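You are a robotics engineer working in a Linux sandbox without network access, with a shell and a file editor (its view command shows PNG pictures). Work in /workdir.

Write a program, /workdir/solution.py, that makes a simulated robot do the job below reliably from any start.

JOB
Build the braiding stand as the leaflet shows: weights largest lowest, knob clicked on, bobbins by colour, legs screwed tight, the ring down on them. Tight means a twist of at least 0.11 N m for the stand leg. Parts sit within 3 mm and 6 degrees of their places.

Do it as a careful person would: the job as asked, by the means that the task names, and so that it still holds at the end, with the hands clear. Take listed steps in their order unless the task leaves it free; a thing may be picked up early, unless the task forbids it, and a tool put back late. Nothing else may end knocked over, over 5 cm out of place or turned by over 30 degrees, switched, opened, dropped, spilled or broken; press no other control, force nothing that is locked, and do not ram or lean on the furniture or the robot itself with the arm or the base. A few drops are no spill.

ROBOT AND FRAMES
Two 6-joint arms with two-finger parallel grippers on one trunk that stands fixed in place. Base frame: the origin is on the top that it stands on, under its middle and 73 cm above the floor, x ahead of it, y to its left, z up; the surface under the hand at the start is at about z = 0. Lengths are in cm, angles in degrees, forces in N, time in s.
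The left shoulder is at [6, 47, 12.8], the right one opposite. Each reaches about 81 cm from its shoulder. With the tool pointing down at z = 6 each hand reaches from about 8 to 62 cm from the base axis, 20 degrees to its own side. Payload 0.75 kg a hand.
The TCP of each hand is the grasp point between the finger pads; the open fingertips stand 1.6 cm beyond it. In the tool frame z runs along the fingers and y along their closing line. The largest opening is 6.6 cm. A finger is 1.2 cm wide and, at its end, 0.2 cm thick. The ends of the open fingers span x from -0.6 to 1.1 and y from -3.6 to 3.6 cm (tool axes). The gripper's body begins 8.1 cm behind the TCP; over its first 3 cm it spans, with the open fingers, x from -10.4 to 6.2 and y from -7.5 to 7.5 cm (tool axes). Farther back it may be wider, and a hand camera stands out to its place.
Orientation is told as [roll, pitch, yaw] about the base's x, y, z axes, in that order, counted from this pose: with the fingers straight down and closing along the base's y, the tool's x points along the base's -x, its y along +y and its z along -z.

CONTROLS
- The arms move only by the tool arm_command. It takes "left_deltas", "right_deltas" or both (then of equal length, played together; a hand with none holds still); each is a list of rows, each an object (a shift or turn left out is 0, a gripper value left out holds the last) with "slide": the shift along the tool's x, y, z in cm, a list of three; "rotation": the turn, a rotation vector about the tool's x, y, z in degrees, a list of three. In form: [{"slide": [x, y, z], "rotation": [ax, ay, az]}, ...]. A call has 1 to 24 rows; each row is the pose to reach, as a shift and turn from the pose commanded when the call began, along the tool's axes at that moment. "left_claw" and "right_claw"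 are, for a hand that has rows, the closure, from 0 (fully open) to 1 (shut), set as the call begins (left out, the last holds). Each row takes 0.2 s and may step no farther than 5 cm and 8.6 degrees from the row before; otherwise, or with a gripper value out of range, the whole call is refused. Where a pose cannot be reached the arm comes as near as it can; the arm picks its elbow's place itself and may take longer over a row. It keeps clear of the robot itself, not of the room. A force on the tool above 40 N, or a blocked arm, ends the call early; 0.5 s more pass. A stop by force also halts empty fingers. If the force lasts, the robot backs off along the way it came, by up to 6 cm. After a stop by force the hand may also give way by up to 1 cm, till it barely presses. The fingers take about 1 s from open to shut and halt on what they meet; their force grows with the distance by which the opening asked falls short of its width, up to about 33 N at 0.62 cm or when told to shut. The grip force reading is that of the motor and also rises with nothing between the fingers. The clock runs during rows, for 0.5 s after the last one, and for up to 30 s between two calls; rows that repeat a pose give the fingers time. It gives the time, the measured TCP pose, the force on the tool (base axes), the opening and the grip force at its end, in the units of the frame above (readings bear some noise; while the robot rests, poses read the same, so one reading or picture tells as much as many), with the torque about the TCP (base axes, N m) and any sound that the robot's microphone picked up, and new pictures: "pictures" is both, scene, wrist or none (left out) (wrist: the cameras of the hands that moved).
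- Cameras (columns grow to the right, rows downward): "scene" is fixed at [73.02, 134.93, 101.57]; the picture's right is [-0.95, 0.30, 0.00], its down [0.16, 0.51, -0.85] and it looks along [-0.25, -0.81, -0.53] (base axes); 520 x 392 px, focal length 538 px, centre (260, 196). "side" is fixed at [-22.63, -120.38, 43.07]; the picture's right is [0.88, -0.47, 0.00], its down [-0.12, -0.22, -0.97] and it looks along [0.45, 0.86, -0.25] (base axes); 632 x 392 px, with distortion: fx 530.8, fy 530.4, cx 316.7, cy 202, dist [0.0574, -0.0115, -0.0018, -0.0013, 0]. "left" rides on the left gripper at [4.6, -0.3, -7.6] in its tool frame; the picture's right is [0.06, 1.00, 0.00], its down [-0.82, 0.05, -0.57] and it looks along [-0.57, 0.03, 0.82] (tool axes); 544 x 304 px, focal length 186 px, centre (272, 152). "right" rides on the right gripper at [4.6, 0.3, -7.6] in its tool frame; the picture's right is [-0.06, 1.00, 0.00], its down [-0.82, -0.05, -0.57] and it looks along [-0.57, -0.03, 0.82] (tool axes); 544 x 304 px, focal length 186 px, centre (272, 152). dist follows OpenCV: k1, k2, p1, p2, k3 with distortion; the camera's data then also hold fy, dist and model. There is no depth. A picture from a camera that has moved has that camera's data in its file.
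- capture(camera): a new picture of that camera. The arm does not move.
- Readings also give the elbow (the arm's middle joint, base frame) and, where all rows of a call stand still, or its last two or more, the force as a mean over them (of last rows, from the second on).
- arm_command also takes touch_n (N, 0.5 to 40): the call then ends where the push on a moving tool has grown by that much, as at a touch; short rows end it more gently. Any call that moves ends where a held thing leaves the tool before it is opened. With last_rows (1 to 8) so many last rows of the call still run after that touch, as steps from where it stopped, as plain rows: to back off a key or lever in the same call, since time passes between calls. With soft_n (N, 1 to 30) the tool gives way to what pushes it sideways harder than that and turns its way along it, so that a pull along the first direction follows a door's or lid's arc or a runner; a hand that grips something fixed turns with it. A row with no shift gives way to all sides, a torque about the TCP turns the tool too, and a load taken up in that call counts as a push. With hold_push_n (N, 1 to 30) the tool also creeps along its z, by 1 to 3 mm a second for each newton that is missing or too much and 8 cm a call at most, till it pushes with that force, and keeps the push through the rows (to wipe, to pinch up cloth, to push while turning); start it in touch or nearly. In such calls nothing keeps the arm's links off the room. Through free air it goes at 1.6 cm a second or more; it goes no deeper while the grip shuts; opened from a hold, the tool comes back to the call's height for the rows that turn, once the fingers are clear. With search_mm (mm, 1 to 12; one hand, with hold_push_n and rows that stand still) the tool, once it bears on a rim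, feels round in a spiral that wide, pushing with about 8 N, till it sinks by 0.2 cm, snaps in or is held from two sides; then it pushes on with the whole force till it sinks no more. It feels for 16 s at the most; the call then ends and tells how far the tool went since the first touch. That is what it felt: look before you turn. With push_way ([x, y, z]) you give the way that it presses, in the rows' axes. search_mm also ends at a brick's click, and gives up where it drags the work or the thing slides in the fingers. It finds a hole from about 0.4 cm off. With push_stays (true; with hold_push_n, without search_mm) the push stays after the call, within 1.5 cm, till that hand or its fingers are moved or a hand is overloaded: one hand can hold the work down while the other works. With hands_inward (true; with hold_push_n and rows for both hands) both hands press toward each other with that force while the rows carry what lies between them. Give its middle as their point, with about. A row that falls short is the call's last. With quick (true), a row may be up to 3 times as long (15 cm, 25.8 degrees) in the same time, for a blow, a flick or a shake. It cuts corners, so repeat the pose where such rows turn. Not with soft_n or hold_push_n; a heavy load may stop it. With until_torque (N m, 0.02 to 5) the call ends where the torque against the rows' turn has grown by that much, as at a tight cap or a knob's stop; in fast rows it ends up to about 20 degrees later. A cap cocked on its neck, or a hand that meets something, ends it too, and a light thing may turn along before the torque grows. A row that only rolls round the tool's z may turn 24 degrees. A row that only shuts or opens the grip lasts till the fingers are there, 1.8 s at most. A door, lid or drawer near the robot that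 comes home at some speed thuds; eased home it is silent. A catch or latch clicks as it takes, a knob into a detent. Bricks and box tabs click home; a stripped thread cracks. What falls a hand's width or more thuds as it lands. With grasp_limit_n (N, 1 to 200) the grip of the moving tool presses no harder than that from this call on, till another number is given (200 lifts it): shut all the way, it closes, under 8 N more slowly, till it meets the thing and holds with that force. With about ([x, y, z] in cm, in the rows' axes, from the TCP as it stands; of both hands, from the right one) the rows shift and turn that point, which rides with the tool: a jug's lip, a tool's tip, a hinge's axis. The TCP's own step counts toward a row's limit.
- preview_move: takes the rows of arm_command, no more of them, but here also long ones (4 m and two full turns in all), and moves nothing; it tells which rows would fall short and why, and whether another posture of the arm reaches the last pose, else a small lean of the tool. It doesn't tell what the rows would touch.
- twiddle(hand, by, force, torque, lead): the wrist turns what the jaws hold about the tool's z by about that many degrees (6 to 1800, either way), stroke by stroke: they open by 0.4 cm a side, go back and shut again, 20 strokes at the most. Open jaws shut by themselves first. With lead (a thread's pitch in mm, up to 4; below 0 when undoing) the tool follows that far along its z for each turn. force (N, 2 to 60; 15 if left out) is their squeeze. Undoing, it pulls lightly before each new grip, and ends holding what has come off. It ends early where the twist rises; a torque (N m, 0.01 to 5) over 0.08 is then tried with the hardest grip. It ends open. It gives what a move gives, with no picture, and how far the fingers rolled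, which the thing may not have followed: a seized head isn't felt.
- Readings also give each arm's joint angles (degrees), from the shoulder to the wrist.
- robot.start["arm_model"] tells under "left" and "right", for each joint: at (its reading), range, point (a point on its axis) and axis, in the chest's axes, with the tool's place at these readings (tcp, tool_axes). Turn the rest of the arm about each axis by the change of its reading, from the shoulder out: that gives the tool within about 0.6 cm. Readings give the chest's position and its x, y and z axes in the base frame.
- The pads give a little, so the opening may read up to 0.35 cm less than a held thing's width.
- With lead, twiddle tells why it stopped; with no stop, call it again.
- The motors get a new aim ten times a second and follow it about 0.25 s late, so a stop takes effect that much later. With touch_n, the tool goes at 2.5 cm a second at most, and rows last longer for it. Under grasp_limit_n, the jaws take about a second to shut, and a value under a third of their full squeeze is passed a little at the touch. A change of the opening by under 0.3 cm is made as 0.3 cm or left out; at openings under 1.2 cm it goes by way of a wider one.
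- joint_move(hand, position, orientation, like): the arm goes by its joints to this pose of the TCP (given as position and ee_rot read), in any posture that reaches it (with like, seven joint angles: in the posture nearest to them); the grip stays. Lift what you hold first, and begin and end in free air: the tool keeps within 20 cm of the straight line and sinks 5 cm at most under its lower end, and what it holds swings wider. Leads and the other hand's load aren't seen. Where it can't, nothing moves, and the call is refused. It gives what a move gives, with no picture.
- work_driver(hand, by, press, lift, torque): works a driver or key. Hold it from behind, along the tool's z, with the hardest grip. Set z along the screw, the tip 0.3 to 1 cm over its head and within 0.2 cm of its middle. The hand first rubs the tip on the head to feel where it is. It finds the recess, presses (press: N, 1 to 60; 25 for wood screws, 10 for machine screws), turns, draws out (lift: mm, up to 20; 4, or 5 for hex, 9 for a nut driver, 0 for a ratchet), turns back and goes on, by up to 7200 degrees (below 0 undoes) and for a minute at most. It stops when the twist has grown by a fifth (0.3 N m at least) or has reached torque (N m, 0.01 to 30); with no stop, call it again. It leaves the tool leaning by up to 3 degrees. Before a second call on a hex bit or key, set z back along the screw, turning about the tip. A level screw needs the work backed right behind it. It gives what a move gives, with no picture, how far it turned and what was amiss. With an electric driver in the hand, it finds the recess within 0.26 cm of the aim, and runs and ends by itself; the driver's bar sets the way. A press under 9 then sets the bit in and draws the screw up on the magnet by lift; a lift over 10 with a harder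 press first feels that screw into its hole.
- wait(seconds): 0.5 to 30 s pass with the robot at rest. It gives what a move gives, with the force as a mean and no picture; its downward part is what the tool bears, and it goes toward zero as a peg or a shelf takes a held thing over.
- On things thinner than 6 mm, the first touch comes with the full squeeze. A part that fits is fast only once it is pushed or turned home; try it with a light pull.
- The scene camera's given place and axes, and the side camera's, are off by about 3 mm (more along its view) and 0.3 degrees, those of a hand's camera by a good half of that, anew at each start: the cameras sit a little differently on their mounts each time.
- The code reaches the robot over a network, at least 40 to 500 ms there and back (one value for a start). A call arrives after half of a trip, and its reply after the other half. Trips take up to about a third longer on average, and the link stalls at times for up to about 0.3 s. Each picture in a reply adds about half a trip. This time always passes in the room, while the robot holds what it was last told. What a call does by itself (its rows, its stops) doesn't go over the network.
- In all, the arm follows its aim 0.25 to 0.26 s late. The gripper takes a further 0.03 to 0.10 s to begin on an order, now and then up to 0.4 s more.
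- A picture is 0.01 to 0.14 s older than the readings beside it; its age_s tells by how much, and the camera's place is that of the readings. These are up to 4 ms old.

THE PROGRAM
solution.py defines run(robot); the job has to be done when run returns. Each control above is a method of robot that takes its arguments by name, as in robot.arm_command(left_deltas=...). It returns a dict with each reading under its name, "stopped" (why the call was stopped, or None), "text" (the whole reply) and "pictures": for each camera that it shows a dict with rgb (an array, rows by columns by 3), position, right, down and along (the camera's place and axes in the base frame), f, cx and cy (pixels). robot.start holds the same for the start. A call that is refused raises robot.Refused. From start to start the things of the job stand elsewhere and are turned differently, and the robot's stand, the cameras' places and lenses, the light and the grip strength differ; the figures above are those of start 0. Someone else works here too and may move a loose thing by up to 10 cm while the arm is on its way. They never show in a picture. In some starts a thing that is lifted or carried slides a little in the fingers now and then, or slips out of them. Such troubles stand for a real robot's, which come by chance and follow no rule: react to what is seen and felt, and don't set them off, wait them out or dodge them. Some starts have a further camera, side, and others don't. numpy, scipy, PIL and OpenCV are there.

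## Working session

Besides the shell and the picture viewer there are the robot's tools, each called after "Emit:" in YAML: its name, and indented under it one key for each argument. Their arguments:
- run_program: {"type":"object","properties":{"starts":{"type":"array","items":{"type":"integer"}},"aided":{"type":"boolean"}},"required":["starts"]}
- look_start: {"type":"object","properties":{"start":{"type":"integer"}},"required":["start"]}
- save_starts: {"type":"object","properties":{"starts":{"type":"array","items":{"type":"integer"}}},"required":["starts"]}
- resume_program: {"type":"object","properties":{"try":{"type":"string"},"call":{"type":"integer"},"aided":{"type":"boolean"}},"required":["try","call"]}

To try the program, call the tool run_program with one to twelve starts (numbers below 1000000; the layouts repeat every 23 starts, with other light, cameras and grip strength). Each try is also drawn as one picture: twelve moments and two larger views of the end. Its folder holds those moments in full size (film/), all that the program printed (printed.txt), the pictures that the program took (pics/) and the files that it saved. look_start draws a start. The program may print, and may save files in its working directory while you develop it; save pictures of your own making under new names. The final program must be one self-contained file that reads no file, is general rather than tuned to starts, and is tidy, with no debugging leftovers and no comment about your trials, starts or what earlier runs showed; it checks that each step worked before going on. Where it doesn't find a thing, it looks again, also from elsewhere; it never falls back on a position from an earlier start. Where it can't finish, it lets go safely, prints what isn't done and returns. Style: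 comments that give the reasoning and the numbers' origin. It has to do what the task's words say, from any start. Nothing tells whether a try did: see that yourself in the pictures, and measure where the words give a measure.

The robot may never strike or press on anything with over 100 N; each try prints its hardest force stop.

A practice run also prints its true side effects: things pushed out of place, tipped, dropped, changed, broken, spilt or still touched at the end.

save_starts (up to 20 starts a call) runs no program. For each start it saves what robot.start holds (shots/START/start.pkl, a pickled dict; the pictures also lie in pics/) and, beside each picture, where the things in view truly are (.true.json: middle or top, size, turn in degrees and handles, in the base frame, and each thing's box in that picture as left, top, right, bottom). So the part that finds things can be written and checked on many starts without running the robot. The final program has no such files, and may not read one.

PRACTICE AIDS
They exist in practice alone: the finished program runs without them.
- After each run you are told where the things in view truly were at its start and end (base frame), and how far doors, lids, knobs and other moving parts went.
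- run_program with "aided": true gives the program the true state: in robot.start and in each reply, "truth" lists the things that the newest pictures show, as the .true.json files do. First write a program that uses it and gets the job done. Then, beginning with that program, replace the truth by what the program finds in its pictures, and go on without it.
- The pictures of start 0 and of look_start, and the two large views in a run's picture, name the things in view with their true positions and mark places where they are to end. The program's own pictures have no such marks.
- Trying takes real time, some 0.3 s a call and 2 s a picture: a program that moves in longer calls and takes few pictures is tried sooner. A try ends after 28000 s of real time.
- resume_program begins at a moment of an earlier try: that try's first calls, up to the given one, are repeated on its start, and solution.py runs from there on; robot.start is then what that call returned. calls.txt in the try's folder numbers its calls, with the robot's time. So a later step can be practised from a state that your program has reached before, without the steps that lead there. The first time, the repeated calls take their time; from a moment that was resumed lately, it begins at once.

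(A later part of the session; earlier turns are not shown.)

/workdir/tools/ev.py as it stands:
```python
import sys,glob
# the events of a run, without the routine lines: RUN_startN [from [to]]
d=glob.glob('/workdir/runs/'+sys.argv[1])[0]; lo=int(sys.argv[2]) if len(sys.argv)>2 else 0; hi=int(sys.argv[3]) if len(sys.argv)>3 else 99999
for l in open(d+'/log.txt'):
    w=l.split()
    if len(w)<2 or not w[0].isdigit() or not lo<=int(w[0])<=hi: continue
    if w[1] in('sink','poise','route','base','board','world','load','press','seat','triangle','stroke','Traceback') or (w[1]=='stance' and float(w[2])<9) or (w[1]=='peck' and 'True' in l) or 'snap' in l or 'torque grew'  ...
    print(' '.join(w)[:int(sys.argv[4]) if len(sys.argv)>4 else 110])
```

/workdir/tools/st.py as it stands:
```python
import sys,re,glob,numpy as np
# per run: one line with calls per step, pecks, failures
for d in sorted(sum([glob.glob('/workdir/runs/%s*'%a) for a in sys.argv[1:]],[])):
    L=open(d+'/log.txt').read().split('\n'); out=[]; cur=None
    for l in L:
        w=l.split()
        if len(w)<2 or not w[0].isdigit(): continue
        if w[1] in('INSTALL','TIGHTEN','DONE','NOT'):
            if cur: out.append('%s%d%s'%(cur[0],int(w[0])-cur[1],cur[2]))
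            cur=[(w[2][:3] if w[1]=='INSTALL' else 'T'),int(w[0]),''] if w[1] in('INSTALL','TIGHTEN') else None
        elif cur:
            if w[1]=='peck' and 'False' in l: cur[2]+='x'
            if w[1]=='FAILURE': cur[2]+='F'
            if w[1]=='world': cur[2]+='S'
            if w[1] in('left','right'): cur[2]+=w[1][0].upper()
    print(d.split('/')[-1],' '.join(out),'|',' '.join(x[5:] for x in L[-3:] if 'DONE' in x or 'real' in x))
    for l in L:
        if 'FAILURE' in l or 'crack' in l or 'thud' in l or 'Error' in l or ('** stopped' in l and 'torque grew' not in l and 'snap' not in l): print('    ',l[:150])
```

Emit:
run_program:
  starts: [81,82,83,84,85,86,87,88,89,90,91,97]

```text
start 81: the program ran to its end; ended at 1454 s after 855 calls; force stops 0; side effects: none; picture: runs/031_start81/film.png
truly, at the start (base frame, cm): braiding stand base middle [32.7, -0.4, 4.1], turned -88.0 degrees; largest counterweight middle [7.3, -17.1, 0.6], turned 65.0 degrees; large counterweight middle [23.5, -22.6, 0.6], turned -168.0 degrees; small counterweight middle [43.0, -43.3, 0.6], turned 73.0 degrees; smallest counterweight middle [42.4, -18.1, 0.6], turned 19.0 degrees; braiding bobbin middle [41.2, -25.0, 1.8], turned 116.0 degrees; braiding bobbin middle [22.8, -43.3, 1.8], turned 79.0 degrees; braiding bobbin middle [13.9, -5.6, 1.8], turned 53.0 degrees; braiding bobbin middle [31.4, -24.3, 1.8], turned -43.0 degrees; braiding bobbin middle [31.0, -39.4, 1.8], turned -108.0 degrees; braiding bobbin middle [25.7, -33.3, 1.8], turned -171.0 degrees; braiding bobbin middle [18.9, -37.9, 1.8], turned -1.0 degrees; braiding bobbin middle [33.6, -16.5, 1.8], turned 160.0 degrees; top ring middle [41.1, 28.0, 0.8], turned -75.0 degrees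; weight knob middle [57.4, -28.0, 1.1], turned 4.0 degrees; stand leg middle [25.6, 36.7, 8.7], turned -97.0 degrees
truly, at the end (base frame, cm): braiding stand base middle [32.4, -0.6, 4.1], turned -89.0 degrees; largest counterweight middle [32.3, -0.7, 2.8], turned 66.0 degrees; large counterweight middle [32.4, -0.7, 4.0], turned -120.0 degrees; small counterweight middle [32.4, -0.7, 5.2], turned 135.0 degrees; smallest counterweight middle [32.4, -0.7, 6.4], turned 36.0 degrees; braiding bobbin middle [41.7, -3.6, 4.0], turned 147.0 degrees; braiding bobbin middle [23.1, 2.2, 4.0], turned 156.0 degrees; braiding bobbin middle [41.5, 2.7, 4.0], turned 54.0 degrees; braiding bobbin middle [23.3, -4.0, 4.0], turned 8.0 degrees; braiding bobbin middle [29.5, -10.0, 4.0], turned -96.0 degrees; braiding bobbin middle [35.3, 8.6, 4.0], turned -158.0 degrees; braiding bobbin middle [35.7, -9.8, 4.0], turned 24.0 degrees; braiding bobbin middle [29.0, 8.5, 4.0], turned 164.0 degrees; top ring middle [32.4, -0.7, 16.0], turned -178.0 degrees; weight knob middle [32.4, -0.6, 8.2], turned 137.0 degrees; stand leg middle [36.5, -4.5, 9.5], turned -110.0 degrees

start 82: the program ran to its end; ended at 1976 s after 889 calls; force stops 0; side effects: none; picture: runs/031_start82/film.png
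truly, at the start (base frame, cm): braiding stand base middle [35.2, 9.2, 4.1], turned -89.0 degrees; largest counterweight middle [41.7, -28.7, 0.6], turned -106.0 degrees; large counterweight middle [6.6, -23.6, 0.6], turned 114.0 degrees; small counterweight middle [49.2, -24.0, 0.6], turned -118.0 degrees; smallest counterweight middle [44.4, -9.5, 0.6], turned -161.0 degrees; braiding bobbin middle [51.6, -17.0, 1.8], turned 17.0 degrees; braiding bobbin middle [13.7, -29.6, 1.8], turned -26.0 degrees; braiding bobbin middle [11.2, 2.8, 1.8], turned -12.0 degrees; braiding bobbin middle [28.1, -27.6, 1.8], turned 82.0 degrees; braiding bobbin middle [43.2, -39.6, 1.8], turned -170.0 degrees; braiding bobbin middle [34.0, -20.0, 1.8], turned 46.0 degrees; braiding bobbin middle [12.4, -17.3, 1.8], turned -86.0 degrees; braiding bobbin middle [29.8, -10.8, 1.8], turned 29.0 degrees; top ring middle [40.4, 36.0, 0.8], turned -83.0 degrees; weight knob middle [54.5, -29.7, 1.1], turned -100.0 degrees; stand leg middle [10.7, 32.8, 8.7], turned -74.0 degrees
truly, at the end (base frame, cm): braiding stand base middle [35.2, 9.1, 4.1], turned -89.0 degrees; largest counterweight middle [35.2, 9.2, 2.8], turned -105.0 degrees; large counterweight middle [35.2, 9.2, 4.0], turned 40.0 degrees; small counterweight middle [35.2, 9.1, 5.2], turned -103.0 degrees; smallest counterweight middle [35.2, 9.1, 6.4], turned -146.0 degrees; braiding bobbin middle [44.5, 6.2, 4.0], turned 64.0 degrees; braiding bobbin middle [25.9, 12.1, 4.0], turned -127.0 degrees; braiding bobbin middle [44.4, 12.3, 4.0], turned 75.0 degrees; braiding bobbin middle [26.0, 5.9, 4.0], turned 130.0 degrees; braiding bobbin middle [32.3, -0.1, 4.0], turned 130.0 degrees; braiding bobbin middle [38.2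, 18.3, 4.0], turned 81.0 degrees; braiding bobbin middle [38.4, 0.0, 4.0], turned -96.0 degrees; braiding bobbin middle [32.0, 18.2, 4.0], turned 52.0 degrees; top ring middle [35.3, 9.1, 16.0], turned -89.0 degrees; weight knob middle [35.2, 9.1, 8.2], turned -54.0 degrees; stand leg middle [39.2, 13.2, 9.5], turned -58.0 degrees

start 83: the program ran to its end; ended at 1716 s after 947 calls; force stops 0; side effects: none; picture: runs/031_start83/film.png
truly, at the start (base frame, cm): braiding stand base middle [32.7, 10.0, 4.1], turned -88.0 degrees; largest counterweight middle [9.4, -17.1, 0.6], turned 8.0 degrees; large counterweight middle [60.2, -24.2, 0.6], turned 103.0 degrees; small counterweight middle [44.0, -10.4, 0.6], turned -32.0 degrees; smallest counterweight middle [25.2, -33.7, 0.6], turned -46.0 degrees; braiding bobbin middle [24.9, -12.1, 1.8], turned 87.0 degrees; braiding bobbin middle [18.5, -27.0, 1.8], turned 77.0 degrees; braiding bobbin middle [9.8, -1.0, 1.8], turned -117.0 degrees; braiding bobbin middle [33.4, -14.9, 1.8], turned -71.0 degrees; braiding bobbin middle [45.1, -29.6, 1.8], turned -118.0 degrees; braiding bobbin middle [19.5, -18.8, 1.8], turned 113.0 degrees; braiding bobbin middle [32.3, -27.6, 1.8], turned -110.0 degrees; braiding bobbin middle [22.1, -6.4, 1.8], turned -125.0 degrees; top ring middle [37.4, 34.6, 0.8], turned -74.0 degrees; weight knob middle [50.5, -17.8, 1.1], turned 118.0 degrees; stand leg middle [22.2, 43.2, 8.7], turned -74.0 degrees
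truly, at the end (base frame, cm): braiding stand base middle [32.5, 10.3, 4.1], turned -88.0 degrees; largest counterweight middle [32.5, 10.3, 2.8], turned 10.0 degrees; large counterweight middle [32.5, 10.3, 4.0], turned 105.0 degrees; small counterweight middle [32.5, 10.4, 5.2], turned -15.0 degrees; smallest counterweight middle [32.5, 10.4, 6.4], turned 45.0 degrees; braiding bobbin middle [41.8, 7.6, 4.0], turned 85.0 degrees; braiding bobbin middle [23.3, 13.1, 4.0], turned 141.0 degrees; braiding bobbin middle [41.6, 13.8, 4.0], turned 25.0 degrees; braiding bobbin middle [23.4, 6.9, 4.0], turned -36.0 degrees; braiding bobbin middle [29.7, 1.0, 4.0], turned -125.0 degrees; braiding bobbin middle [35.3, 19.7, 4.0], turned -169.0 degrees; braiding bobbin middle [35.9, 1.3, 4.0], turned -78.0 degrees; braiding bobbin middle [29.1, 19.5, 4.0], turned -96.0 degrees; top ring middle [37.4, 34.6, 0.8], turned -74.0 degrees; weight knob middle [32.5, 10.3, 8.2], turned 150.0 degrees; stand leg middle [28.7, 6.2, 9.5], turned -106.0 degrees
Not done: the leg was not found within reach
Not mounted: leg, ring

start 84: the program ran to its end; ended at 1575 s after 821 calls; force stops 0; side effects: none; picture: runs/031_start84/film.png
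truly, at the start (base frame, cm): braiding stand base middle [34.4, -1.4, 4.1], turned -90.0 degrees; largest counterweight middle [6.5, -21.5, 0.6], turned -148.0 degrees; large counterweight middle [42.1, -20.4, 0.6], turned -100.0 degrees; small counterweight middle [50.4, -30.9, 0.6], turned 35.0 degrees; smallest counterweight middle [22.9, -48.4, 0.6], turned 41.0 degrees; braiding bobbin middle [29.0, -25.0, 1.8], turned 113.0 degrees; braiding bobbin middle [19.5, -35.7, 1.8], turned -86.0 degrees; braiding bobbin middle [13.6, -9.5, 1.8], turned -110.0 degrees; braiding bobbin middle [37.9, -28.3, 1.8], turned -85.0 degrees; braiding bobbin middle [32.2, -38.9, 1.8], turned -91.0 degrees; braiding bobbin middle [17.3, -22.7, 1.8], turned 178.0 degrees; braiding bobbin middle [26.2, -32.9, 1.8], turned -126.0 degrees; braiding bobbin middle [30.5, -18.5, 1.8], turned -117.0 degrees; top ring middle [40.8, 27.6, 0.8], turned 1.0 degrees; weight knob middle [41.5, -36.8, 1.1], turned -78.0 degrees; stand leg middle [12.7, 29.7, 8.7], turned -93.0 degrees
truly, at the end (base frame, cm): braiding stand base middle [33.8, -1.7, 4.1], turned -89.0 degrees; largest counterweight middle [33.8, -1.6, 2.8], turned -143.0 degrees; large counterweight middle [33.8, -1.7, 4.0], turned -55.0 degrees; small counterweight middle [33.7, -1.7, 5.2], turned 78.0 degrees; smallest counterweight middle [33.8, -1.7, 6.4], turned -154.0 degrees; braiding bobbin middle [43.0, -4.6, 4.0], turned 129.0 degrees; braiding bobbin middle [24.5, 1.2, 4.0], turned -51.0 degrees; braiding bobbin middle [42.9, 1.6, 4.0], turned -66.0 degrees; braiding bobbin middle [24.6, -4.9, 4.0], turned -37.0 degrees; braiding bobbin middle [36.7, 7.6, 4.0], turned -34.0 degrees; braiding bobbin middle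 [30.8, -10.9, 4.0], turned 128.0 degrees; braiding bobbin middle [37.0, -10.8, 4.0], turned -112.0 degrees; braiding bobbin middle [30.6, 7.5, 4.0], turned -97.0 degrees; top ring middle [33.8, -1.7, 16.0], turned -89.0 degrees; weight knob middle [33.8, -1.7, 8.2], turned -56.0 degrees; stand leg middle [37.7, 2.4, 9.5], turned -77.0 degrees

start 85: the program ran to its end; ended at 1554 s after 829 calls; force stops 0; side effects: none; picture: runs/031_start85/film.png
truly, at the start (base frame, cm): braiding stand base middle [29.0, -1.4, 4.1], turned 85.0 degrees; largest counterweight middle [42.7, -32.3, 0.6], turned -86.0 degrees; large counterweight middle [19.9, -46.9, 0.6], turned 70.0 degrees; small counterweight middle [43.2, -18.8, 0.6], turned -121.0 degrees; smallest counterweight middle [41.4, -46.2, 0.6], turned 90.0 degrees; braiding bobbin middle [31.9, -24.5, 1.8], turned -83.0 degrees; braiding bobbin middle [27.0, -42.4, 1.8], turned 95.0 degrees; braiding bobbin middle [21.1, -20.2, 1.8], turned -88.0 degrees; braiding bobbin middle [32.4, -34.4, 1.8], turned -124.0 degrees; braiding bobbin middle [35.4, -46.7, 1.8], turned -124.0 degrees; braiding bobbin middle [3.8, -17.0, 1.8], turned 101.0 degrees; braiding bobbin middle [19.4, -32.8, 1.8], turned -97.0 degrees; braiding bobbin middle [32.3, -18.2, 1.8], turned -89.0 degrees; top ring middle [41.1, 26.4, 0.8], turned -88.0 degrees; weight knob middle [36.3, -40.5, 1.1], turned -92.0 degrees; stand leg middle [23.0, 37.8, 8.7], turned -99.0 degrees
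truly, at the end (base frame, cm): braiding stand base middle [28.4, -2.1, 4.1], turned 88.0 degrees; largest counterweight middle [28.4, -2.2, 2.8], turned -14.0 degrees; large counterweight middle [28.4, -2.2, 4.0], turned 143.0 degrees; small counterweight middle [28.4, -2.1, 5.2], turned -95.0 degrees; smallest counterweight middle [28.3, -2.1, 6.4], turned 146.0 degrees; braiding bobbin middle [19.3, 1.2, 4.0], turned -88.0 degrees; braiding bobbin middle [37.4, -5.6, 4.0], turned 137.0 degrees; braiding bobbin middle [37.6, 0.7, 4.0], turned -93.0 degrees; braiding bobbin middle [19.1, -5.0, 4.0], turned -84.0 degrees; braiding bobbin middle [31.7, 6.9, 4.0], turned -32.0 degrees; braiding bobbin middle [25.0, -11.3, 4.0], turned 7.0 degrees; braiding bobbin middle [31.1, -11.4, 4.0], turned -86.0 degrees; braiding bobbin middle [25.6, 7.1, 4.0], turned -85.0 degrees; top ring middle [28.4, -2.2, 16.0], turned 178.0 degrees; weight knob middle [28.4, -2.1, 8.2], turned -125.0 degrees; stand leg middle [32.2, -6.3, 9.5], turned -116.0 degrees

start 86: the program ran to its end; ended at 573 s after 272 calls; force stops 1, the hardest at 40 N; side effects: none; picture: runs/031_start86/film.png
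truly, at the start (base frame, cm): braiding stand base middle [26.4, 5.1, 4.1], turned -84.0 degrees; largest counterweight middle [8.9, -26.1, 0.6], turned 110.0 degrees; large counterweight middle [59.7, -25.0, 0.6], turned 150.0 degrees; small counterweight middle [41.1, -23.9, 0.6], turned 81.0 degrees; smallest counterweight middle [8.6, -9.3, 0.6], turned 102.0 degrees; braiding bobbin middle [35.1, -21.0, 1.8], turned -95.0 degrees; braiding bobbin middle [19.5, -36.3, 1.8], turned 148.0 degrees; braiding bobbin middle [17.5, -14.4, 1.8], turned 149.0 degrees; braiding bobbin middle [46.2, -17.7, 1.8], turned 137.0 degrees; braiding bobbin middle [46.8, -43.1, 1.8], turned -30.0 degrees; braiding bobbin middle [28.2, -16.9, 1.8], turned -118.0 degrees; braiding bobbin middle [35.1, -30.3, 1.8], turned -147.0 degrees; braiding bobbin middle [38.7, -11.9, 1.8], turned -78.0 degrees; top ring middle [40.4, 32.0, 0.8], turned -99.0 degrees; weight knob middle [50.2, -31.7, 1.1], turned 179.0 degrees; stand leg middle [25.9, 40.8, 8.7], turned -92.0 degrees
truly, at the end (base frame, cm): braiding stand base middle [26.4, 5.1, 4.1], turned -84.0 degrees; largest counterweight middle [26.4, 5.1, 2.8], turned 116.0 degrees; large counterweight middle [64.0, -24.3, 0.6], turned 165.0 degrees; small counterweight middle [41.1, -23.9, 0.6], turned 81.0 degrees; smallest counterweight middle [8.6, -9.3, 0.6], turned 102.0 degrees; braiding bobbin middle [35.1, -21.0, 1.8], turned -95.0 degrees; braiding bobbin middle [19.5, -36.3, 1.8], turned 148.0 degrees; braiding bobbin middle [17.5, -14.4, 1.8], turned 149.0 degrees; braiding bobbin middle [46.2, -17.7, 1.8], turned 137.0 degrees; braiding bobbin middle [46.8, -43.1, 1.8], turned -30.0 degrees; braiding bobbin middle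 [28.2, -16.9, 1.8], turned -118.0 degrees; braiding bobbin middle [35.1, -30.3, 1.8], turned -147.0 degrees; braiding bobbin middle [38.7, -11.9, 1.8], turned -78.0 degrees; top ring middle [40.4, 32.0, 0.8], turned -99.0 degrees; weight knob middle [50.2, -31.7, 1.1], turned 179.0 degrees; stand leg middle [25.9, 40.8, 8.7], turned -92.0 degrees
Not done: the large weight was not found within reach
Not mounted: large weight, small weight, smallest weight, knob, yellow bobbin, yellow bobbin, red bobbin, red bobbin, green bobbin, green bobbin, blue bobbin, blue bobbin, leg, leg, leg, leg, ring

start 87: the program ran to its end; ended at 1686 s after 952 calls; force stops 0; side effects: none; picture: runs/031_start87/film.png
truly, at the start (base frame, cm): braiding stand base middle [27.8, -1.8, 4.1], turned 89.0 degrees; largest counterweight middle [46.2, -48.2, 0.6], turned -165.0 degrees; large counterweight middle [53.6, -33.1, 0.6], turned 147.0 degrees; small counterweight middle [15.6, -34.1, 0.6], turned 124.0 degrees; smallest counterweight middle [47.4, -24.5, 0.6], turned 44.0 degrees; braiding bobbin middle [42.2, -18.9, 1.8], turned -103.0 degrees; braiding bobbin middle [19.0, -41.2, 1.8], turned -87.0 degrees; braiding bobbin middle [17.5, -19.0, 1.8], turned 112.0 degrees; braiding bobbin middle [37.3, -34.3, 1.8], turned 117.0 degrees; braiding bobbin middle [26.2, -43.3, 1.8], turned -18.0 degrees; braiding bobbin middle [26.7, -20.7, 1.8], turned 11.0 degrees; braiding bobbin middle [29.4, -32.7, 1.8], turned 4.0 degrees; braiding bobbin middle [45.6, -8.1, 1.8], turned 167.0 degrees; top ring middle [36.7, 23.9, 0.8], turned -64.0 degrees; weight knob middle [60.5, -27.0, 1.1], turned 160.0 degrees; stand leg middle [15.9, 33.8, 8.7], turned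 -80.0 degrees
truly, at the end (base frame, cm): braiding stand base middle [27.5, -2.4, 4.1], turned 88.0 degrees; largest counterweight middle [27.5, -2.4, 2.8], turned -77.0 degrees; large counterweight middle [27.5, -2.4, 4.0], turned -155.0 degrees; small counterweight middle [27.4, -2.4, 5.2], turned 105.0 degrees; smallest counterweight middle [27.5, -2.5, 6.4], turned 117.0 degrees; braiding bobbin middle [36.6, -5.8, 4.0], turned -102.0 degrees; braiding bobbin middle [18.4, 1.0, 4.0], turned 19.0 degrees; braiding bobbin middle [36.7, 0.4, 4.0], turned 92.0 degrees; braiding bobbin middle [18.2, -5.3, 4.0], turned 158.0 degrees; braiding bobbin middle [24.1, -11.6, 4.0], turned 116.0 degrees; braiding bobbin middle [30.9, 6.7, 4.0], turned 7.0 degrees; braiding bobbin middle [24.7, 6.8, 4.0], turned 52.0 degrees; braiding bobbin middle [30.3, -11.7, 4.0], turned 155.0 degrees; top ring middle [27.5, -2.5, 16.0], turned 178.0 degrees; weight knob middle [27.5, -2.4, 8.2], turned -172.0 degrees; stand leg middle [31.4, -6.5, 9.5], turned -51.0 degrees

start 88: the program ran to its end; ended at 1560 s after 838 calls; force stops 0; side effects: none; picture: runs/031_start88/film.png
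truly, at the start (base frame, cm): braiding stand base middle [36.9, -0.7, 4.1], turned -84.0 degrees; largest counterweight middle [48.3, -43.9, 0.6], turned 176.0 degrees; large counterweight middle [11.7, -2.5, 0.6], turned 30.0 degrees; small counterweight middle [47.9, -23.9, 0.6], turned 167.0 degrees; smallest counterweight middle [40.1, -44.6, 0.6], turned 72.0 degrees; braiding bobbin middle [38.8, -25.6, 1.8], turned -100.0 degrees; braiding bobbin middle [23.2, -37.8, 1.8], turned 55.0 degrees; braiding bobbin middle [14.9, -10.6, 1.8], turned -137.0 degrees; braiding bobbin middle [21.7, -24.3, 1.8], turned 2.0 degrees; braiding bobbin middle [37.1, -35.2, 1.8], turned 114.0 degrees; braiding bobbin middle [12.3, -26.1, 1.8], turned 174.0 degrees; braiding bobbin middle [30.8, -35.4, 1.8], turned -76.0 degrees; braiding bobbin middle [30.9, -20.0, 1.8], turned -85.0 degrees; top ring middle [40.1, 31.3, 0.8], turned 107.0 degrees; weight knob middle [56.4, -30.9, 1.1], turned 13.0 degrees; stand leg middle [24.4, 33.5, 8.7], turned -109.0 degrees
truly, at the end (base frame, cm): braiding stand base middle [36.5, -0.9, 4.1], turned -85.0 degrees; largest counterweight middle [36.5, -0.9, 2.8], turned -89.0 degrees; large counterweight middle [36.4, -0.9, 4.0], turned -40.0 degrees; small counterweight middle [36.4, -0.9, 5.2], turned 173.0 degrees; smallest counterweight middle [36.5, -0.8, 6.4], turned 123.0 degrees; braiding bobbin middle [45.9, -3.2, 4.0], turned -78.0 degrees; braiding bobbin middle [27.0, 1.5, 4.0], turned 89.0 degrees; braiding bobbin middle [27.5, -4.7, 4.0], turned -154.0 degrees; braiding bobbin middle [45.4, 3.0, 4.0], turned 27.0 degrees; braiding bobbin middle [34.1, -10.3, 4.0], turned 121.0 degrees; braiding bobbin middle [38.8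, 8.5, 4.0], turned 162.0 degrees; braiding bobbin middle [40.3, -9.8, 4.0], turned -65.0 degrees; braiding bobbin middle [32.7, 8.1, 4.0], turned -62.0 degrees; top ring middle [36.5, -0.9, 16.0], turned 5.0 degrees; weight knob middle [36.5, -0.9, 8.2], turned 33.0 degrees; stand leg middle [40.8, -4.5, 9.5], turned -89.0 degrees

start 89: the program ran to its end; ended at 1659 s after 878 calls; force stops 0; side effects: none; picture: runs/031_start89/film.png
truly, at the start (base frame, cm): braiding stand base middle [33.4, -2.1, 4.1], turned -93.0 degrees; largest counterweight middle [45.3, -25.5, 0.6], turned -155.0 degrees; large counterweight middle [40.6, -43.9, 0.6], turned 169.0 degrees; small counterweight middle [59.7, -38.5, 0.6], turned 4.0 degrees; smallest counterweight middle [26.4, -36.7, 0.6], turned 99.0 degrees; braiding bobbin middle [41.1, -18.2, 1.8], turned -75.0 degrees; braiding bobbin middle [20.3, -45.0, 1.8], turned 109.0 degrees; braiding bobbin middle [17.1, -10.0, 1.8], turned -91.0 degrees; braiding bobbin middle [30.5, -26.4, 1.8], turned 122.0 degrees; braiding bobbin middle [37.0, -37.7, 1.8], turned -19.0 degrees; braiding bobbin middle [13.8, -23.9, 1.8], turned 178.0 degrees; braiding bobbin middle [5.5, -28.1, 1.8], turned -29.0 degrees; braiding bobbin middle [35.1, -18.9, 1.8], turned -14.0 degrees; top ring middle [37.0, 25.7, 0.8], turned -41.0 degrees; weight knob middle [43.4, -38.1, 1.1], turned -87.0 degrees; stand leg middle [11.1, 32.4, 8.7], turned -69.0 degrees
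truly, at the end (base frame, cm): braiding stand base middle [33.2, -2.5, 4.1], turned -92.0 degrees; largest counterweight middle [33.2, -2.5, 2.8], turned -97.0 degrees; large counterweight middle [33.1, -2.5, 4.0], turned -88.0 degrees; small counterweight middle [33.1, -2.5, 5.2], turned -88.0 degrees; smallest counterweight middle [33.2, -2.4, 6.4], turned 128.0 degrees; braiding bobbin middle [42.2, -5.8, 4.0], turned -55.0 degrees; braiding bobbin middle [24.1, 0.9, 4.0], turned 170.0 degrees; braiding bobbin middle [42.4, 0.4, 4.0], turned -113.0 degrees; braiding bobbin middle [23.9, -5.2, 4.0], turned 166.0 degrees; braiding bobbin middle [29.8, -11.6, 4.0], turned -19.0 degrees; braiding bobbin middle [36.5, 6.6, 4.0], turned 161.0 degrees; braiding bobbin middle [35.9, -11.7, 4.0], turned -69.0 degrees; braiding bobbin middle [30.4, 6.8, 4.0], turned -10.0 degrees; top ring middle [37.0, 25.7, 0.8], turned -41.0 degrees; weight knob middle [33.2, -2.5, 8.2], turned -43.0 degrees; stand leg middle [37.0, -6.6, 9.5], turned -25.0 degrees
Not done: the leg was not found within reach
Not mounted: leg, ring

start 90: the program ran to its end; ended at 1587 s after 794 calls; force stops 0; side effects: none; picture: runs/031_start90/film.png
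truly, at the start (base frame, cm): braiding stand base middle [24.4, -1.3, 4.1], turned 7.0 degrees; largest counterweight middle [28.1, -45.6, 0.6], turned 88.0 degrees; large counterweight middle [39.4, -46.4, 0.6], turned 158.0 degrees; small counterweight middle [54.0, -39.8, 0.6], turned -139.0 degrees; smallest counterweight middle [46.5, -12.5, 0.6], turned -87.0 degrees; braiding bobbin middle [35.6, -18.6, 1.8], turned -173.0 degrees; braiding bobbin middle [24.8, -37.6, 1.8], turned 20.0 degrees; braiding bobbin middle [14.5, -19.1, 1.8], turned 32.0 degrees; braiding bobbin middle [45.4, -21.2, 1.8], turned -89.0 degrees; braiding bobbin middle [36.2, -31.5, 1.8], turned -109.0 degrees; braiding bobbin middle [29.1, -26.9, 1.8], turned 106.0 degrees; braiding bobbin middle [7.4, -29.7, 1.8], turned 23.0 degrees; braiding bobbin middle [28.4, -20.4, 1.8], turned -94.0 degrees; top ring middle [37.6, 29.5, 0.8], turned -55.0 degrees; weight knob middle [48.2, -34.4, 1.1], turned -102.0 degrees; stand leg middle [7.7, 30.7, 8.7], turned -51.0 degrees
truly, at the end (base frame, cm): braiding stand base middle [24.1, -1.7, 4.1], turned 9.0 degrees; largest counterweight middle [24.1, -1.7, 2.8], turned 156.0 degrees; large counterweight middle [24.1, -1.8, 4.0], turned -119.0 degrees; small counterweight middle [24.1, -1.7, 5.2], turned -69.0 degrees; smallest counterweight middle [24.1, -1.7, 6.4], turned -78.0 degrees; braiding bobbin middle [25.8, 7.9, 4.0], turned -177.0 degrees; braiding bobbin middle [22.4, -11.3, 4.0], turned 27.0 degrees; braiding bobbin middle [28.6, -10.4, 4.0], turned 11.0 degrees; braiding bobbin middle [19.7, 6.9, 4.0], turned -44.0 degrees; braiding bobbin middle [33.6, -3.4, 4.0], turned -70.0 degrees; braiding bobbin middle [14.6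, -0.1, 4.0], turned 138.0 degrees; braiding bobbin middle [15.6, -6.2, 4.0], turned 17.0 degrees; braiding bobbin middle [32.7, 2.7, 4.0], turned -100.0 degrees; top ring middle [24.1, -1.8, 16.0], turned -82.0 degrees; weight knob middle [24.1, -1.7, 8.2], turned -48.0 degrees; stand leg middle [28.7, -5.1, 9.5], turned -27.0 degrees

start 91: the program ran to its end; ended at 2151 s after 1103 calls; force stops 0; side effects: none; picture: runs/031_start91/film.png
truly, at the start (base frame, cm): braiding stand base middle [34.0, -1.0, 4.1], turned -90.0 degrees; largest counterweight middle [42.9, -37.3, 0.6], turned 45.0 degrees; large counterweight middle [5.4, -15.7, 0.6], turned 160.0 degrees; small counterweight middle [12.9, -19.7, 0.6], turned 38.0 degrees; smallest counterweight middle [11.5, -4.6, 0.6], turned -26.0 degrees; braiding bobbin middle [30.9, -26.2, 1.8], turned -97.0 degrees; braiding bobbin middle [16.5, -32.8, 1.8], turned -64.0 degrees; braiding bobbin middle [18.0, -5.0, 1.8], turned -59.0 degrees; braiding bobbin middle [32.4, -31.5, 1.8], turned -175.0 degrees; braiding bobbin middle [28.4, -39.9, 1.8], turned -57.0 degrees; braiding bobbin middle [28.5, -19.4, 1.8], turned -73.0 degrees; braiding bobbin middle [22.9, -27.5, 1.8], turned -98.0 degrees; braiding bobbin middle [42.6, -17.3, 1.8], turned 115.0 degrees; top ring middle [46.9, 26.5, 0.8], turned -50.0 degrees; weight knob middle [40.6, -23.8, 1.1], turned 56.0 degrees; stand leg middle [16.9, 32.2, 8.7], turned -80.0 degrees
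truly, at the end (base frame, cm): braiding stand base middle [33.7, -1.3, 4.1], turned -90.0 degrees; largest counterweight middle [33.7, -1.3, 2.8], turned 112.0 degrees; large counterweight middle [33.7, -1.3, 4.0], turned 160.0 degrees; small counterweight middle [33.7, -1.3, 5.2], turned 10.0 degrees; smallest counterweight middle [33.7, -1.3, 6.4], turned 18.0 degrees; braiding bobbin middle [42.9, -4.4, 4.0], turned -98.0 degrees; braiding bobbin middle [24.5, 1.7, 4.0], turned -52.0 degrees; braiding bobbin middle [42.9, 1.9, 4.0], turned -70.0 degrees; braiding bobbin middle [24.5, -4.4, 4.0], turned 170.0 degrees; braiding bobbin middle [36.8, 7.9, 4.0], turned -23.0 degrees; braiding bobbin middle [30.7, -10.5, 4.0], turned -102.0 degrees; braiding bobbin middle [36.9, -10.5, 4.0], turned -113.0 degrees; braiding bobbin middle [30.6, 7.9, 4.0], turned 129.0 degrees; top ring middle [33.8, -1.4, 16.0], turned 0.0 degrees; weight knob middle [33.7, -1.3, 8.2], turned 70.0 degrees; stand leg middle [37.7, -5.3, 9.5], turned -91.0 degrees
Not done: the ring does not go down on the legs

start 97: the program ran to its end; ended at 2019 s after 952 calls; force stops 0; side effects: none; picture: runs/031_start97/film.png
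truly, at the start (base frame, cm): braiding stand base middle [20.4, 8.6, 4.1], turned -3.0 degrees; largest counterweight middle [8.8, -16.9, 0.6], turned -161.0 degrees; large counterweight middle [40.7, 6.6, 0.6], turned -98.0 degrees; small counterweight middle [11.1, -30.9, 0.6], turned -91.0 degrees; smallest counterweight middle [62.9, -17.0, 0.6], turned 141.0 degrees; braiding bobbin middle [39.4, -7.4, 1.8], turned -91.0 degrees; braiding bobbin middle [34.2, -25.9, 1.8], turned 74.0 degrees; braiding bobbin middle [26.1, -11.6, 1.8], turned -111.0 degrees; braiding bobbin middle [46.7, -17.1, 1.8], turned -78.0 degrees; braiding bobbin middle [41.5, -25.0, 1.8], turned 179.0 degrees; braiding bobbin middle [19.3, -9.9, 1.8], turned -149.0 degrees; braiding bobbin middle [32.0, -15.3, 1.8], turned 160.0 degrees; braiding bobbin middle [33.1, -7.6, 1.8], turned -98.0 degrees; top ring middle [36.0, 32.9, 0.8], turned -82.0 degrees; weight knob middle [41.9, -16.8, 1.1], turned -86.0 degrees; stand leg middle [21.2, 41.8, 8.7], turned -94.0 degrees
truly, at the end (base frame, cm): braiding stand base middle [20.4, 9.1, 4.1], turned -2.0 degrees; largest counterweight middle [20.4, 9.1, 2.8], turned -163.0 degrees; large counterweight middle [20.4, 9.1, 4.0], turned -128.0 degrees; small counterweight middle [20.4, 9.1, 5.2], turned 59.0 degrees; smallest counterweight middle [20.4, 9.1, 6.4], turned -101.0 degrees; braiding bobbin middle [23.7, 18.2, 4.0], turned 171.0 degrees; braiding bobbin middle [17.0, 0.0, 4.0], turned 75.0 degrees; braiding bobbin middle [17.6, 18.4, 4.0], turned -57.0 degrees; braiding bobbin middle [23.2, -0.2, 4.0], turned -40.0 degrees; braiding bobbin middle [29.5, 5.7, 4.0], turned -129.0 degrees; braiding bobbin middle [11.3,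 12.5, 4.0], turned -147.0 degrees; braiding bobbin middle [11.1, 6.2, 4.0], turned -146.0 degrees; braiding bobbin middle [29.6, 11.9, 4.0], turned -98.0 degrees; top ring middle [36.0, 32.9, 0.8], turned -82.0 degrees; weight knob middle [20.4, 9.1, 8.2], turned -11.0 degrees; stand leg middle [21.2, 41.9, 8.7], turned -94.0 degrees
Not done: the leg was not found within reach
Not mounted: leg, ring
```

```bash
cd /workdir; python3 tools/st.py 031 | cut -c1-210; for s in 83 89 97; do echo == $s; n=$(grep 'INSTALL leg' runs/031_start$s/log.txt | head -1 | awk '{print $1}'); python3 tools/ev.py 031_start$s $n 2000 120 | grep -v 'twist\|TIGH\|peck\|lean' | head -24; grep world runs/031_start$s/log.txt | head -1 | grep -o "('leg'[^)]*)" | tr '\n' ' '; done
```

```text
031_start81 lar28R lar31R sma34R sma33R kno34R yel32L yel30R red30R red28R gre32R gre43Rx blu31R blu27R leg32L T47 leg33L T47 leg27L T47 leg32L T45 rin68LF | DONE real 1076 cpu 98
      839 FAILURE the ring does not go down on the legs
031_start82 lar31R lar31R sma29R sma31R kno34R yel30L yel40RSR red31R red28R gre31L gre30R blu53RL blu31R leg53LSL T45 leg54LSL T45 leg30L T43 leg30L T44 rin51L | DONE real 1400 cpu 186
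031_start83 lar28L lar29R sma27R sma34R kno36R yel34L yel30R red32L red28R gre30L gre31R blu40LLF blu31R leg54LSL T49 leg50SL T45 leg50SL T45 leg179SLSLSS | DONE real 1274 cpu 269
      424 FAILURE the base is not where it was
031_start84 lar28R lar28R sma30R sma31R kno32R yel32L yel33R red25R red32R gre34R gre30R blu28R blu28R leg31R T47 leg33L T47 leg32L T48 leg27L T46 rin55L | DONE real 1170 cpu 94
031_start85 lar27R lar32R sma29R sma33R kno28R yel26R yel27R red29R red30R gre47RF gre27R blu28R blu31R leg30L T48 leg30L T47 leg33L T45 leg32L T46 rin60L | DONE real 1133 cpu 98
      351 FAILURE the green bobbin does not reach its seat
031_start86 lar27R lar179RSRFSSSR | DONE real 449 cpu 114
      112 ** stopped: stopped in row 3 (right hand): the force on the tool passed its limit at 40 N (the readings are from after the stop); the commanded p
      112 FAILURE the right arm was stopped: stopped in row 3 (right hand): the force on the tool passed its limit at 40 N (the readings are from after the
031_start87 lar29R lar30R sma27R sma28R kno33R yel28R yel28R red31R red55RFRFRFR gre31R gre119RxxxxFFR blu29R blu28R leg30L T48 leg32L T46 leg52LSL T44 leg33Lx T50 rin55L | DONE real 1274 cpu 133
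      306 FAILURE the right arm fell short of a pose
      314 FAILURE the right arm fell short of a pose
      321 FAILURE the right arm fell short of a pose
      446 FAILURE the green bobbin does not reach its seat
      464 FAILURE the green bobbin does not reach its seat
031_start88 lar30R lar30R sma31R sma32R kno33R yel36R yel28R red34R red28R gre29R gre29R blu33R blu27R leg33L T51 leg31L T45 leg33L T51 leg30L T47 rin53L | DONE real 1165 cpu 98
031_start89 lar27R lar31R sma33R sma29R kno30R yel29L yel30R red30R red29R gre30R gre29R blu31R blu28R leg33L T48 leg35L T46 leg30L T47 leg188LSLSSSL | DONE real 1247 cpu 259
031_start90 lar26R lar28R sma28R sma31R kno32R yel27R yel27R red29R red27R gre28R gre26R blu30R blu27R leg30L T47 leg29L T45 leg40Lx T45 leg31L T47 rin50L | DONE real 1144 cpu 95
031_start91 lar31R lar26R sma36RSR sma32R kno53Rxx yel50LF yel32R red27R red34Rx gre28R gre30R blu186RFxxxxxxxxxxxxFR blu27R leg34L T48 leg27L T50 leg52LSL T50 leg51SL T47 rin87LFFF | DONE real 1599 cpu 199
      273 FAILURE the yellow bobbin does not reach its seat
      476 FAILURE the blue bobbin does not reach its seat
      583 FAILURE the blue bobbin does not go onto its peg
     1066 FAILURE the ring does not go down on the legs
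     1079 FAILURE the ring does not go down on the legs
     1099 FAILURE the ring does not go down on the legs
031_start97 lar27R lar30L sma32R sma32R kno33R yel93Lxxxxxxxxx yel31R red33L red30R gre33L gre32R blu30L blu31R leg32L T47 leg43Lxx T44 leg28L T46 leg178LSLSLSS | DONE real 1426 cpu 261
== 83
474 INSTALL leg [4. 4. 2.2]
474 move 0.0 relay 0.0 [23. 26.5 1.4] 0
479 close leg 0.36 44 [22.51 26.62 1.41] 0
500 stray [27.81 20.12 0.01] 0.59 224 90
500 stray [31.18 20.21 -0.01] 0.58 186 90
500 move 0.1 relay 0.1 [22.5 32.5 1.4] 0
502 close leg 0.61 74 [22.35 32.21 1.51] 0
508 grip 2.05 [-0.18 0. 0.1 -0. -0.94 -0. ]
577 INSTALL leg [ 4. -4. 2.2]
600 stray [27.63 20.37 0.03] 0.57 219 90
600 stray [32.78 20.54 0.01] 0.63 192 90
600 move 0.3 relay 0.3 [22. 43. 1.4] 0
602 close leg 0.60 74 [21.87 43.01 1.45] 0
608 grip 2.05 [-0.17 0. 0.04 -0. -0.6 -0. ]
672 INSTALL leg [-4. 4. 2.2]
696 stray [27.59 20.42 -0.02] 0.59 223 90
696 stray [30.02 20.5 0.09] 0.61 215 89
696 stray [20.79 14.07 2.22] 0.58 71 90
696 move 0.0 relay 0.0 [22.5 38. 1.4] 0
698 close leg 0.54 66 [22.01 37.56 1.38] 0
704 grip 2.05 [-0.36 0. -0.04 0. -1.74 0. ]
767 INSTALL leg [-4. -4. 2.2]
790 stray [41.67 15.17 4.34] 0.64 69 91
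790 stray [27.62 20.46 -0.01] 0.59 223 90
('leg', [23.0, 26.5, 1.4], 0.78) ('leg', [22.0, 43.0, 1.4], 0.76) ('leg', [22.5, 32.5, 1.4], 0.76) ('leg', [22.5, 38.0, 1.4], 0.74) == 89
450 INSTALL leg [4. 4. 2.2]
450 move 3.5 relay 3.5 [11.5 33. 1.4] 0
454 close leg 0.72 114 [10.78 32.62 1.52] 0
460 grip 2.05 [-0.17 0. 0.16 0. -1.47 -0. ]
531 INSTALL leg [ 4. -4. 2.2]
531 move 1.9 relay 1.9 [17. 17.5 1.4] 0
536 close leg 0.74 114 [16.8 17.48 1.48] 0
544 grip 2.05 [ 0.19 0. -0.2 0. 1.51 -0. ]
612 INSTALL leg [-4. 4. 2.2]
612 move 0.7 relay 0.7 [15. 22.5 1.4] 0
617 close leg 0.73 102 [14.69 22.66 1.46] 0
623 grip 2.05 [-0.23 0. -0.02 0. -1.46 0. ]
689 INSTALL leg [-4. -4. 2.2]
689 move 0.0 relay 0.0 [13. 27.5 1.4] 0
693 close leg 0.45 56 [12.56 27.67 1.45] 0
714 stray [38.41 8.56 0.15] 0.60 185 89
714 stray [29.28 8.72 0.12] 0.57 154 89
714 move 0.1 relay 0.1 [13. 28. 1.4] 0
716 close leg 0.38 41 [12.26 28.07 1.4 ] 0
716 move inf relay 77.5 [38.41 8.56 0.15] 90
874 move 0.0 relay 0.0 [13. 27.5 1.4] 0
877 close leg 0.47 47 [12.56 27.6 1.47] 0
877 NOT DONE Not done: the leg was not found within reach
877 NOT DONE Not mounted: leg, ring
('leg', [17.0, 17.5, 1.4], 0.84) ('leg', [15.0, 22.5, 1.4], 0.83) ('leg', [11.5, 33.0, 1.4], 0.73) ('leg', [13.0, 27.5, 1.4], 0.72) == 97
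533 INSTALL leg [ 4. -4. 2.2]
533 move 0.0 relay 0.0 [20.5 25.5 1.4] 0
538 close leg 0.72 88 [20.41 25.47 1.4 ] 0
545 grip 2.06 [-0.38 0. -0.22 0. -1.9 -0. ]
612 INSTALL leg [-4. -4. 2.2]
612 move 0.1 relay 0.1 [21. 31. 1.4] 0
616 close leg 0.67 84 [20.62 30.97 1.46] 0
622 grip 2.06 [-0.29 0. 0.08 -0. -1.39 0. ]
699 INSTALL leg [4. 4. 2.2]
699 move 0.2 relay 0.2 [21. 36.5 1.4] 0
703 close leg 0.66 82 [20.85 36.43 1.42] 0
709 grip 2.06 [-0.38 0. -0.06 -0. -1.37 -0. ]
773 INSTALL leg [-4. 4. 2.2]
773 move 0.0 relay 0.0 [21.5 41.5 1.4] 0
778 close leg 0.28 35 [21.27 41.97 1.38] 0
799 stray [25.43 19.59 -0.31] 0.55 175 91
799 move 0.0 relay 0.0 [21. 41.5 1.4] 0
801 close leg 0.45 50 [21.18 41.91 1.4 ] 0
801 move inf relay 90.9 [25.43 19.59 -0.31] 90
831 stray [26.84 19.28 -0.34] 0.58 183 91
831 move 0.0 relay 0.0 [21. 41.5 1.4] 0
833 close leg 0.31 32 [20.45 42.06 1.38] 0
833 move inf relay 81.9 [26.84 19.28 -0.34] 90
951 NOT DONE Not done: the leg was not found within reach
('leg', [21.5, 41.5, 1.4], 0.8) ('leg', [21.0, 31.0, 1.4], 0.76) ('leg', [20.5, 25.5, 1.4], 0.74) ('leg', [21.0, 36.5, 1.4], 0.73) 
```

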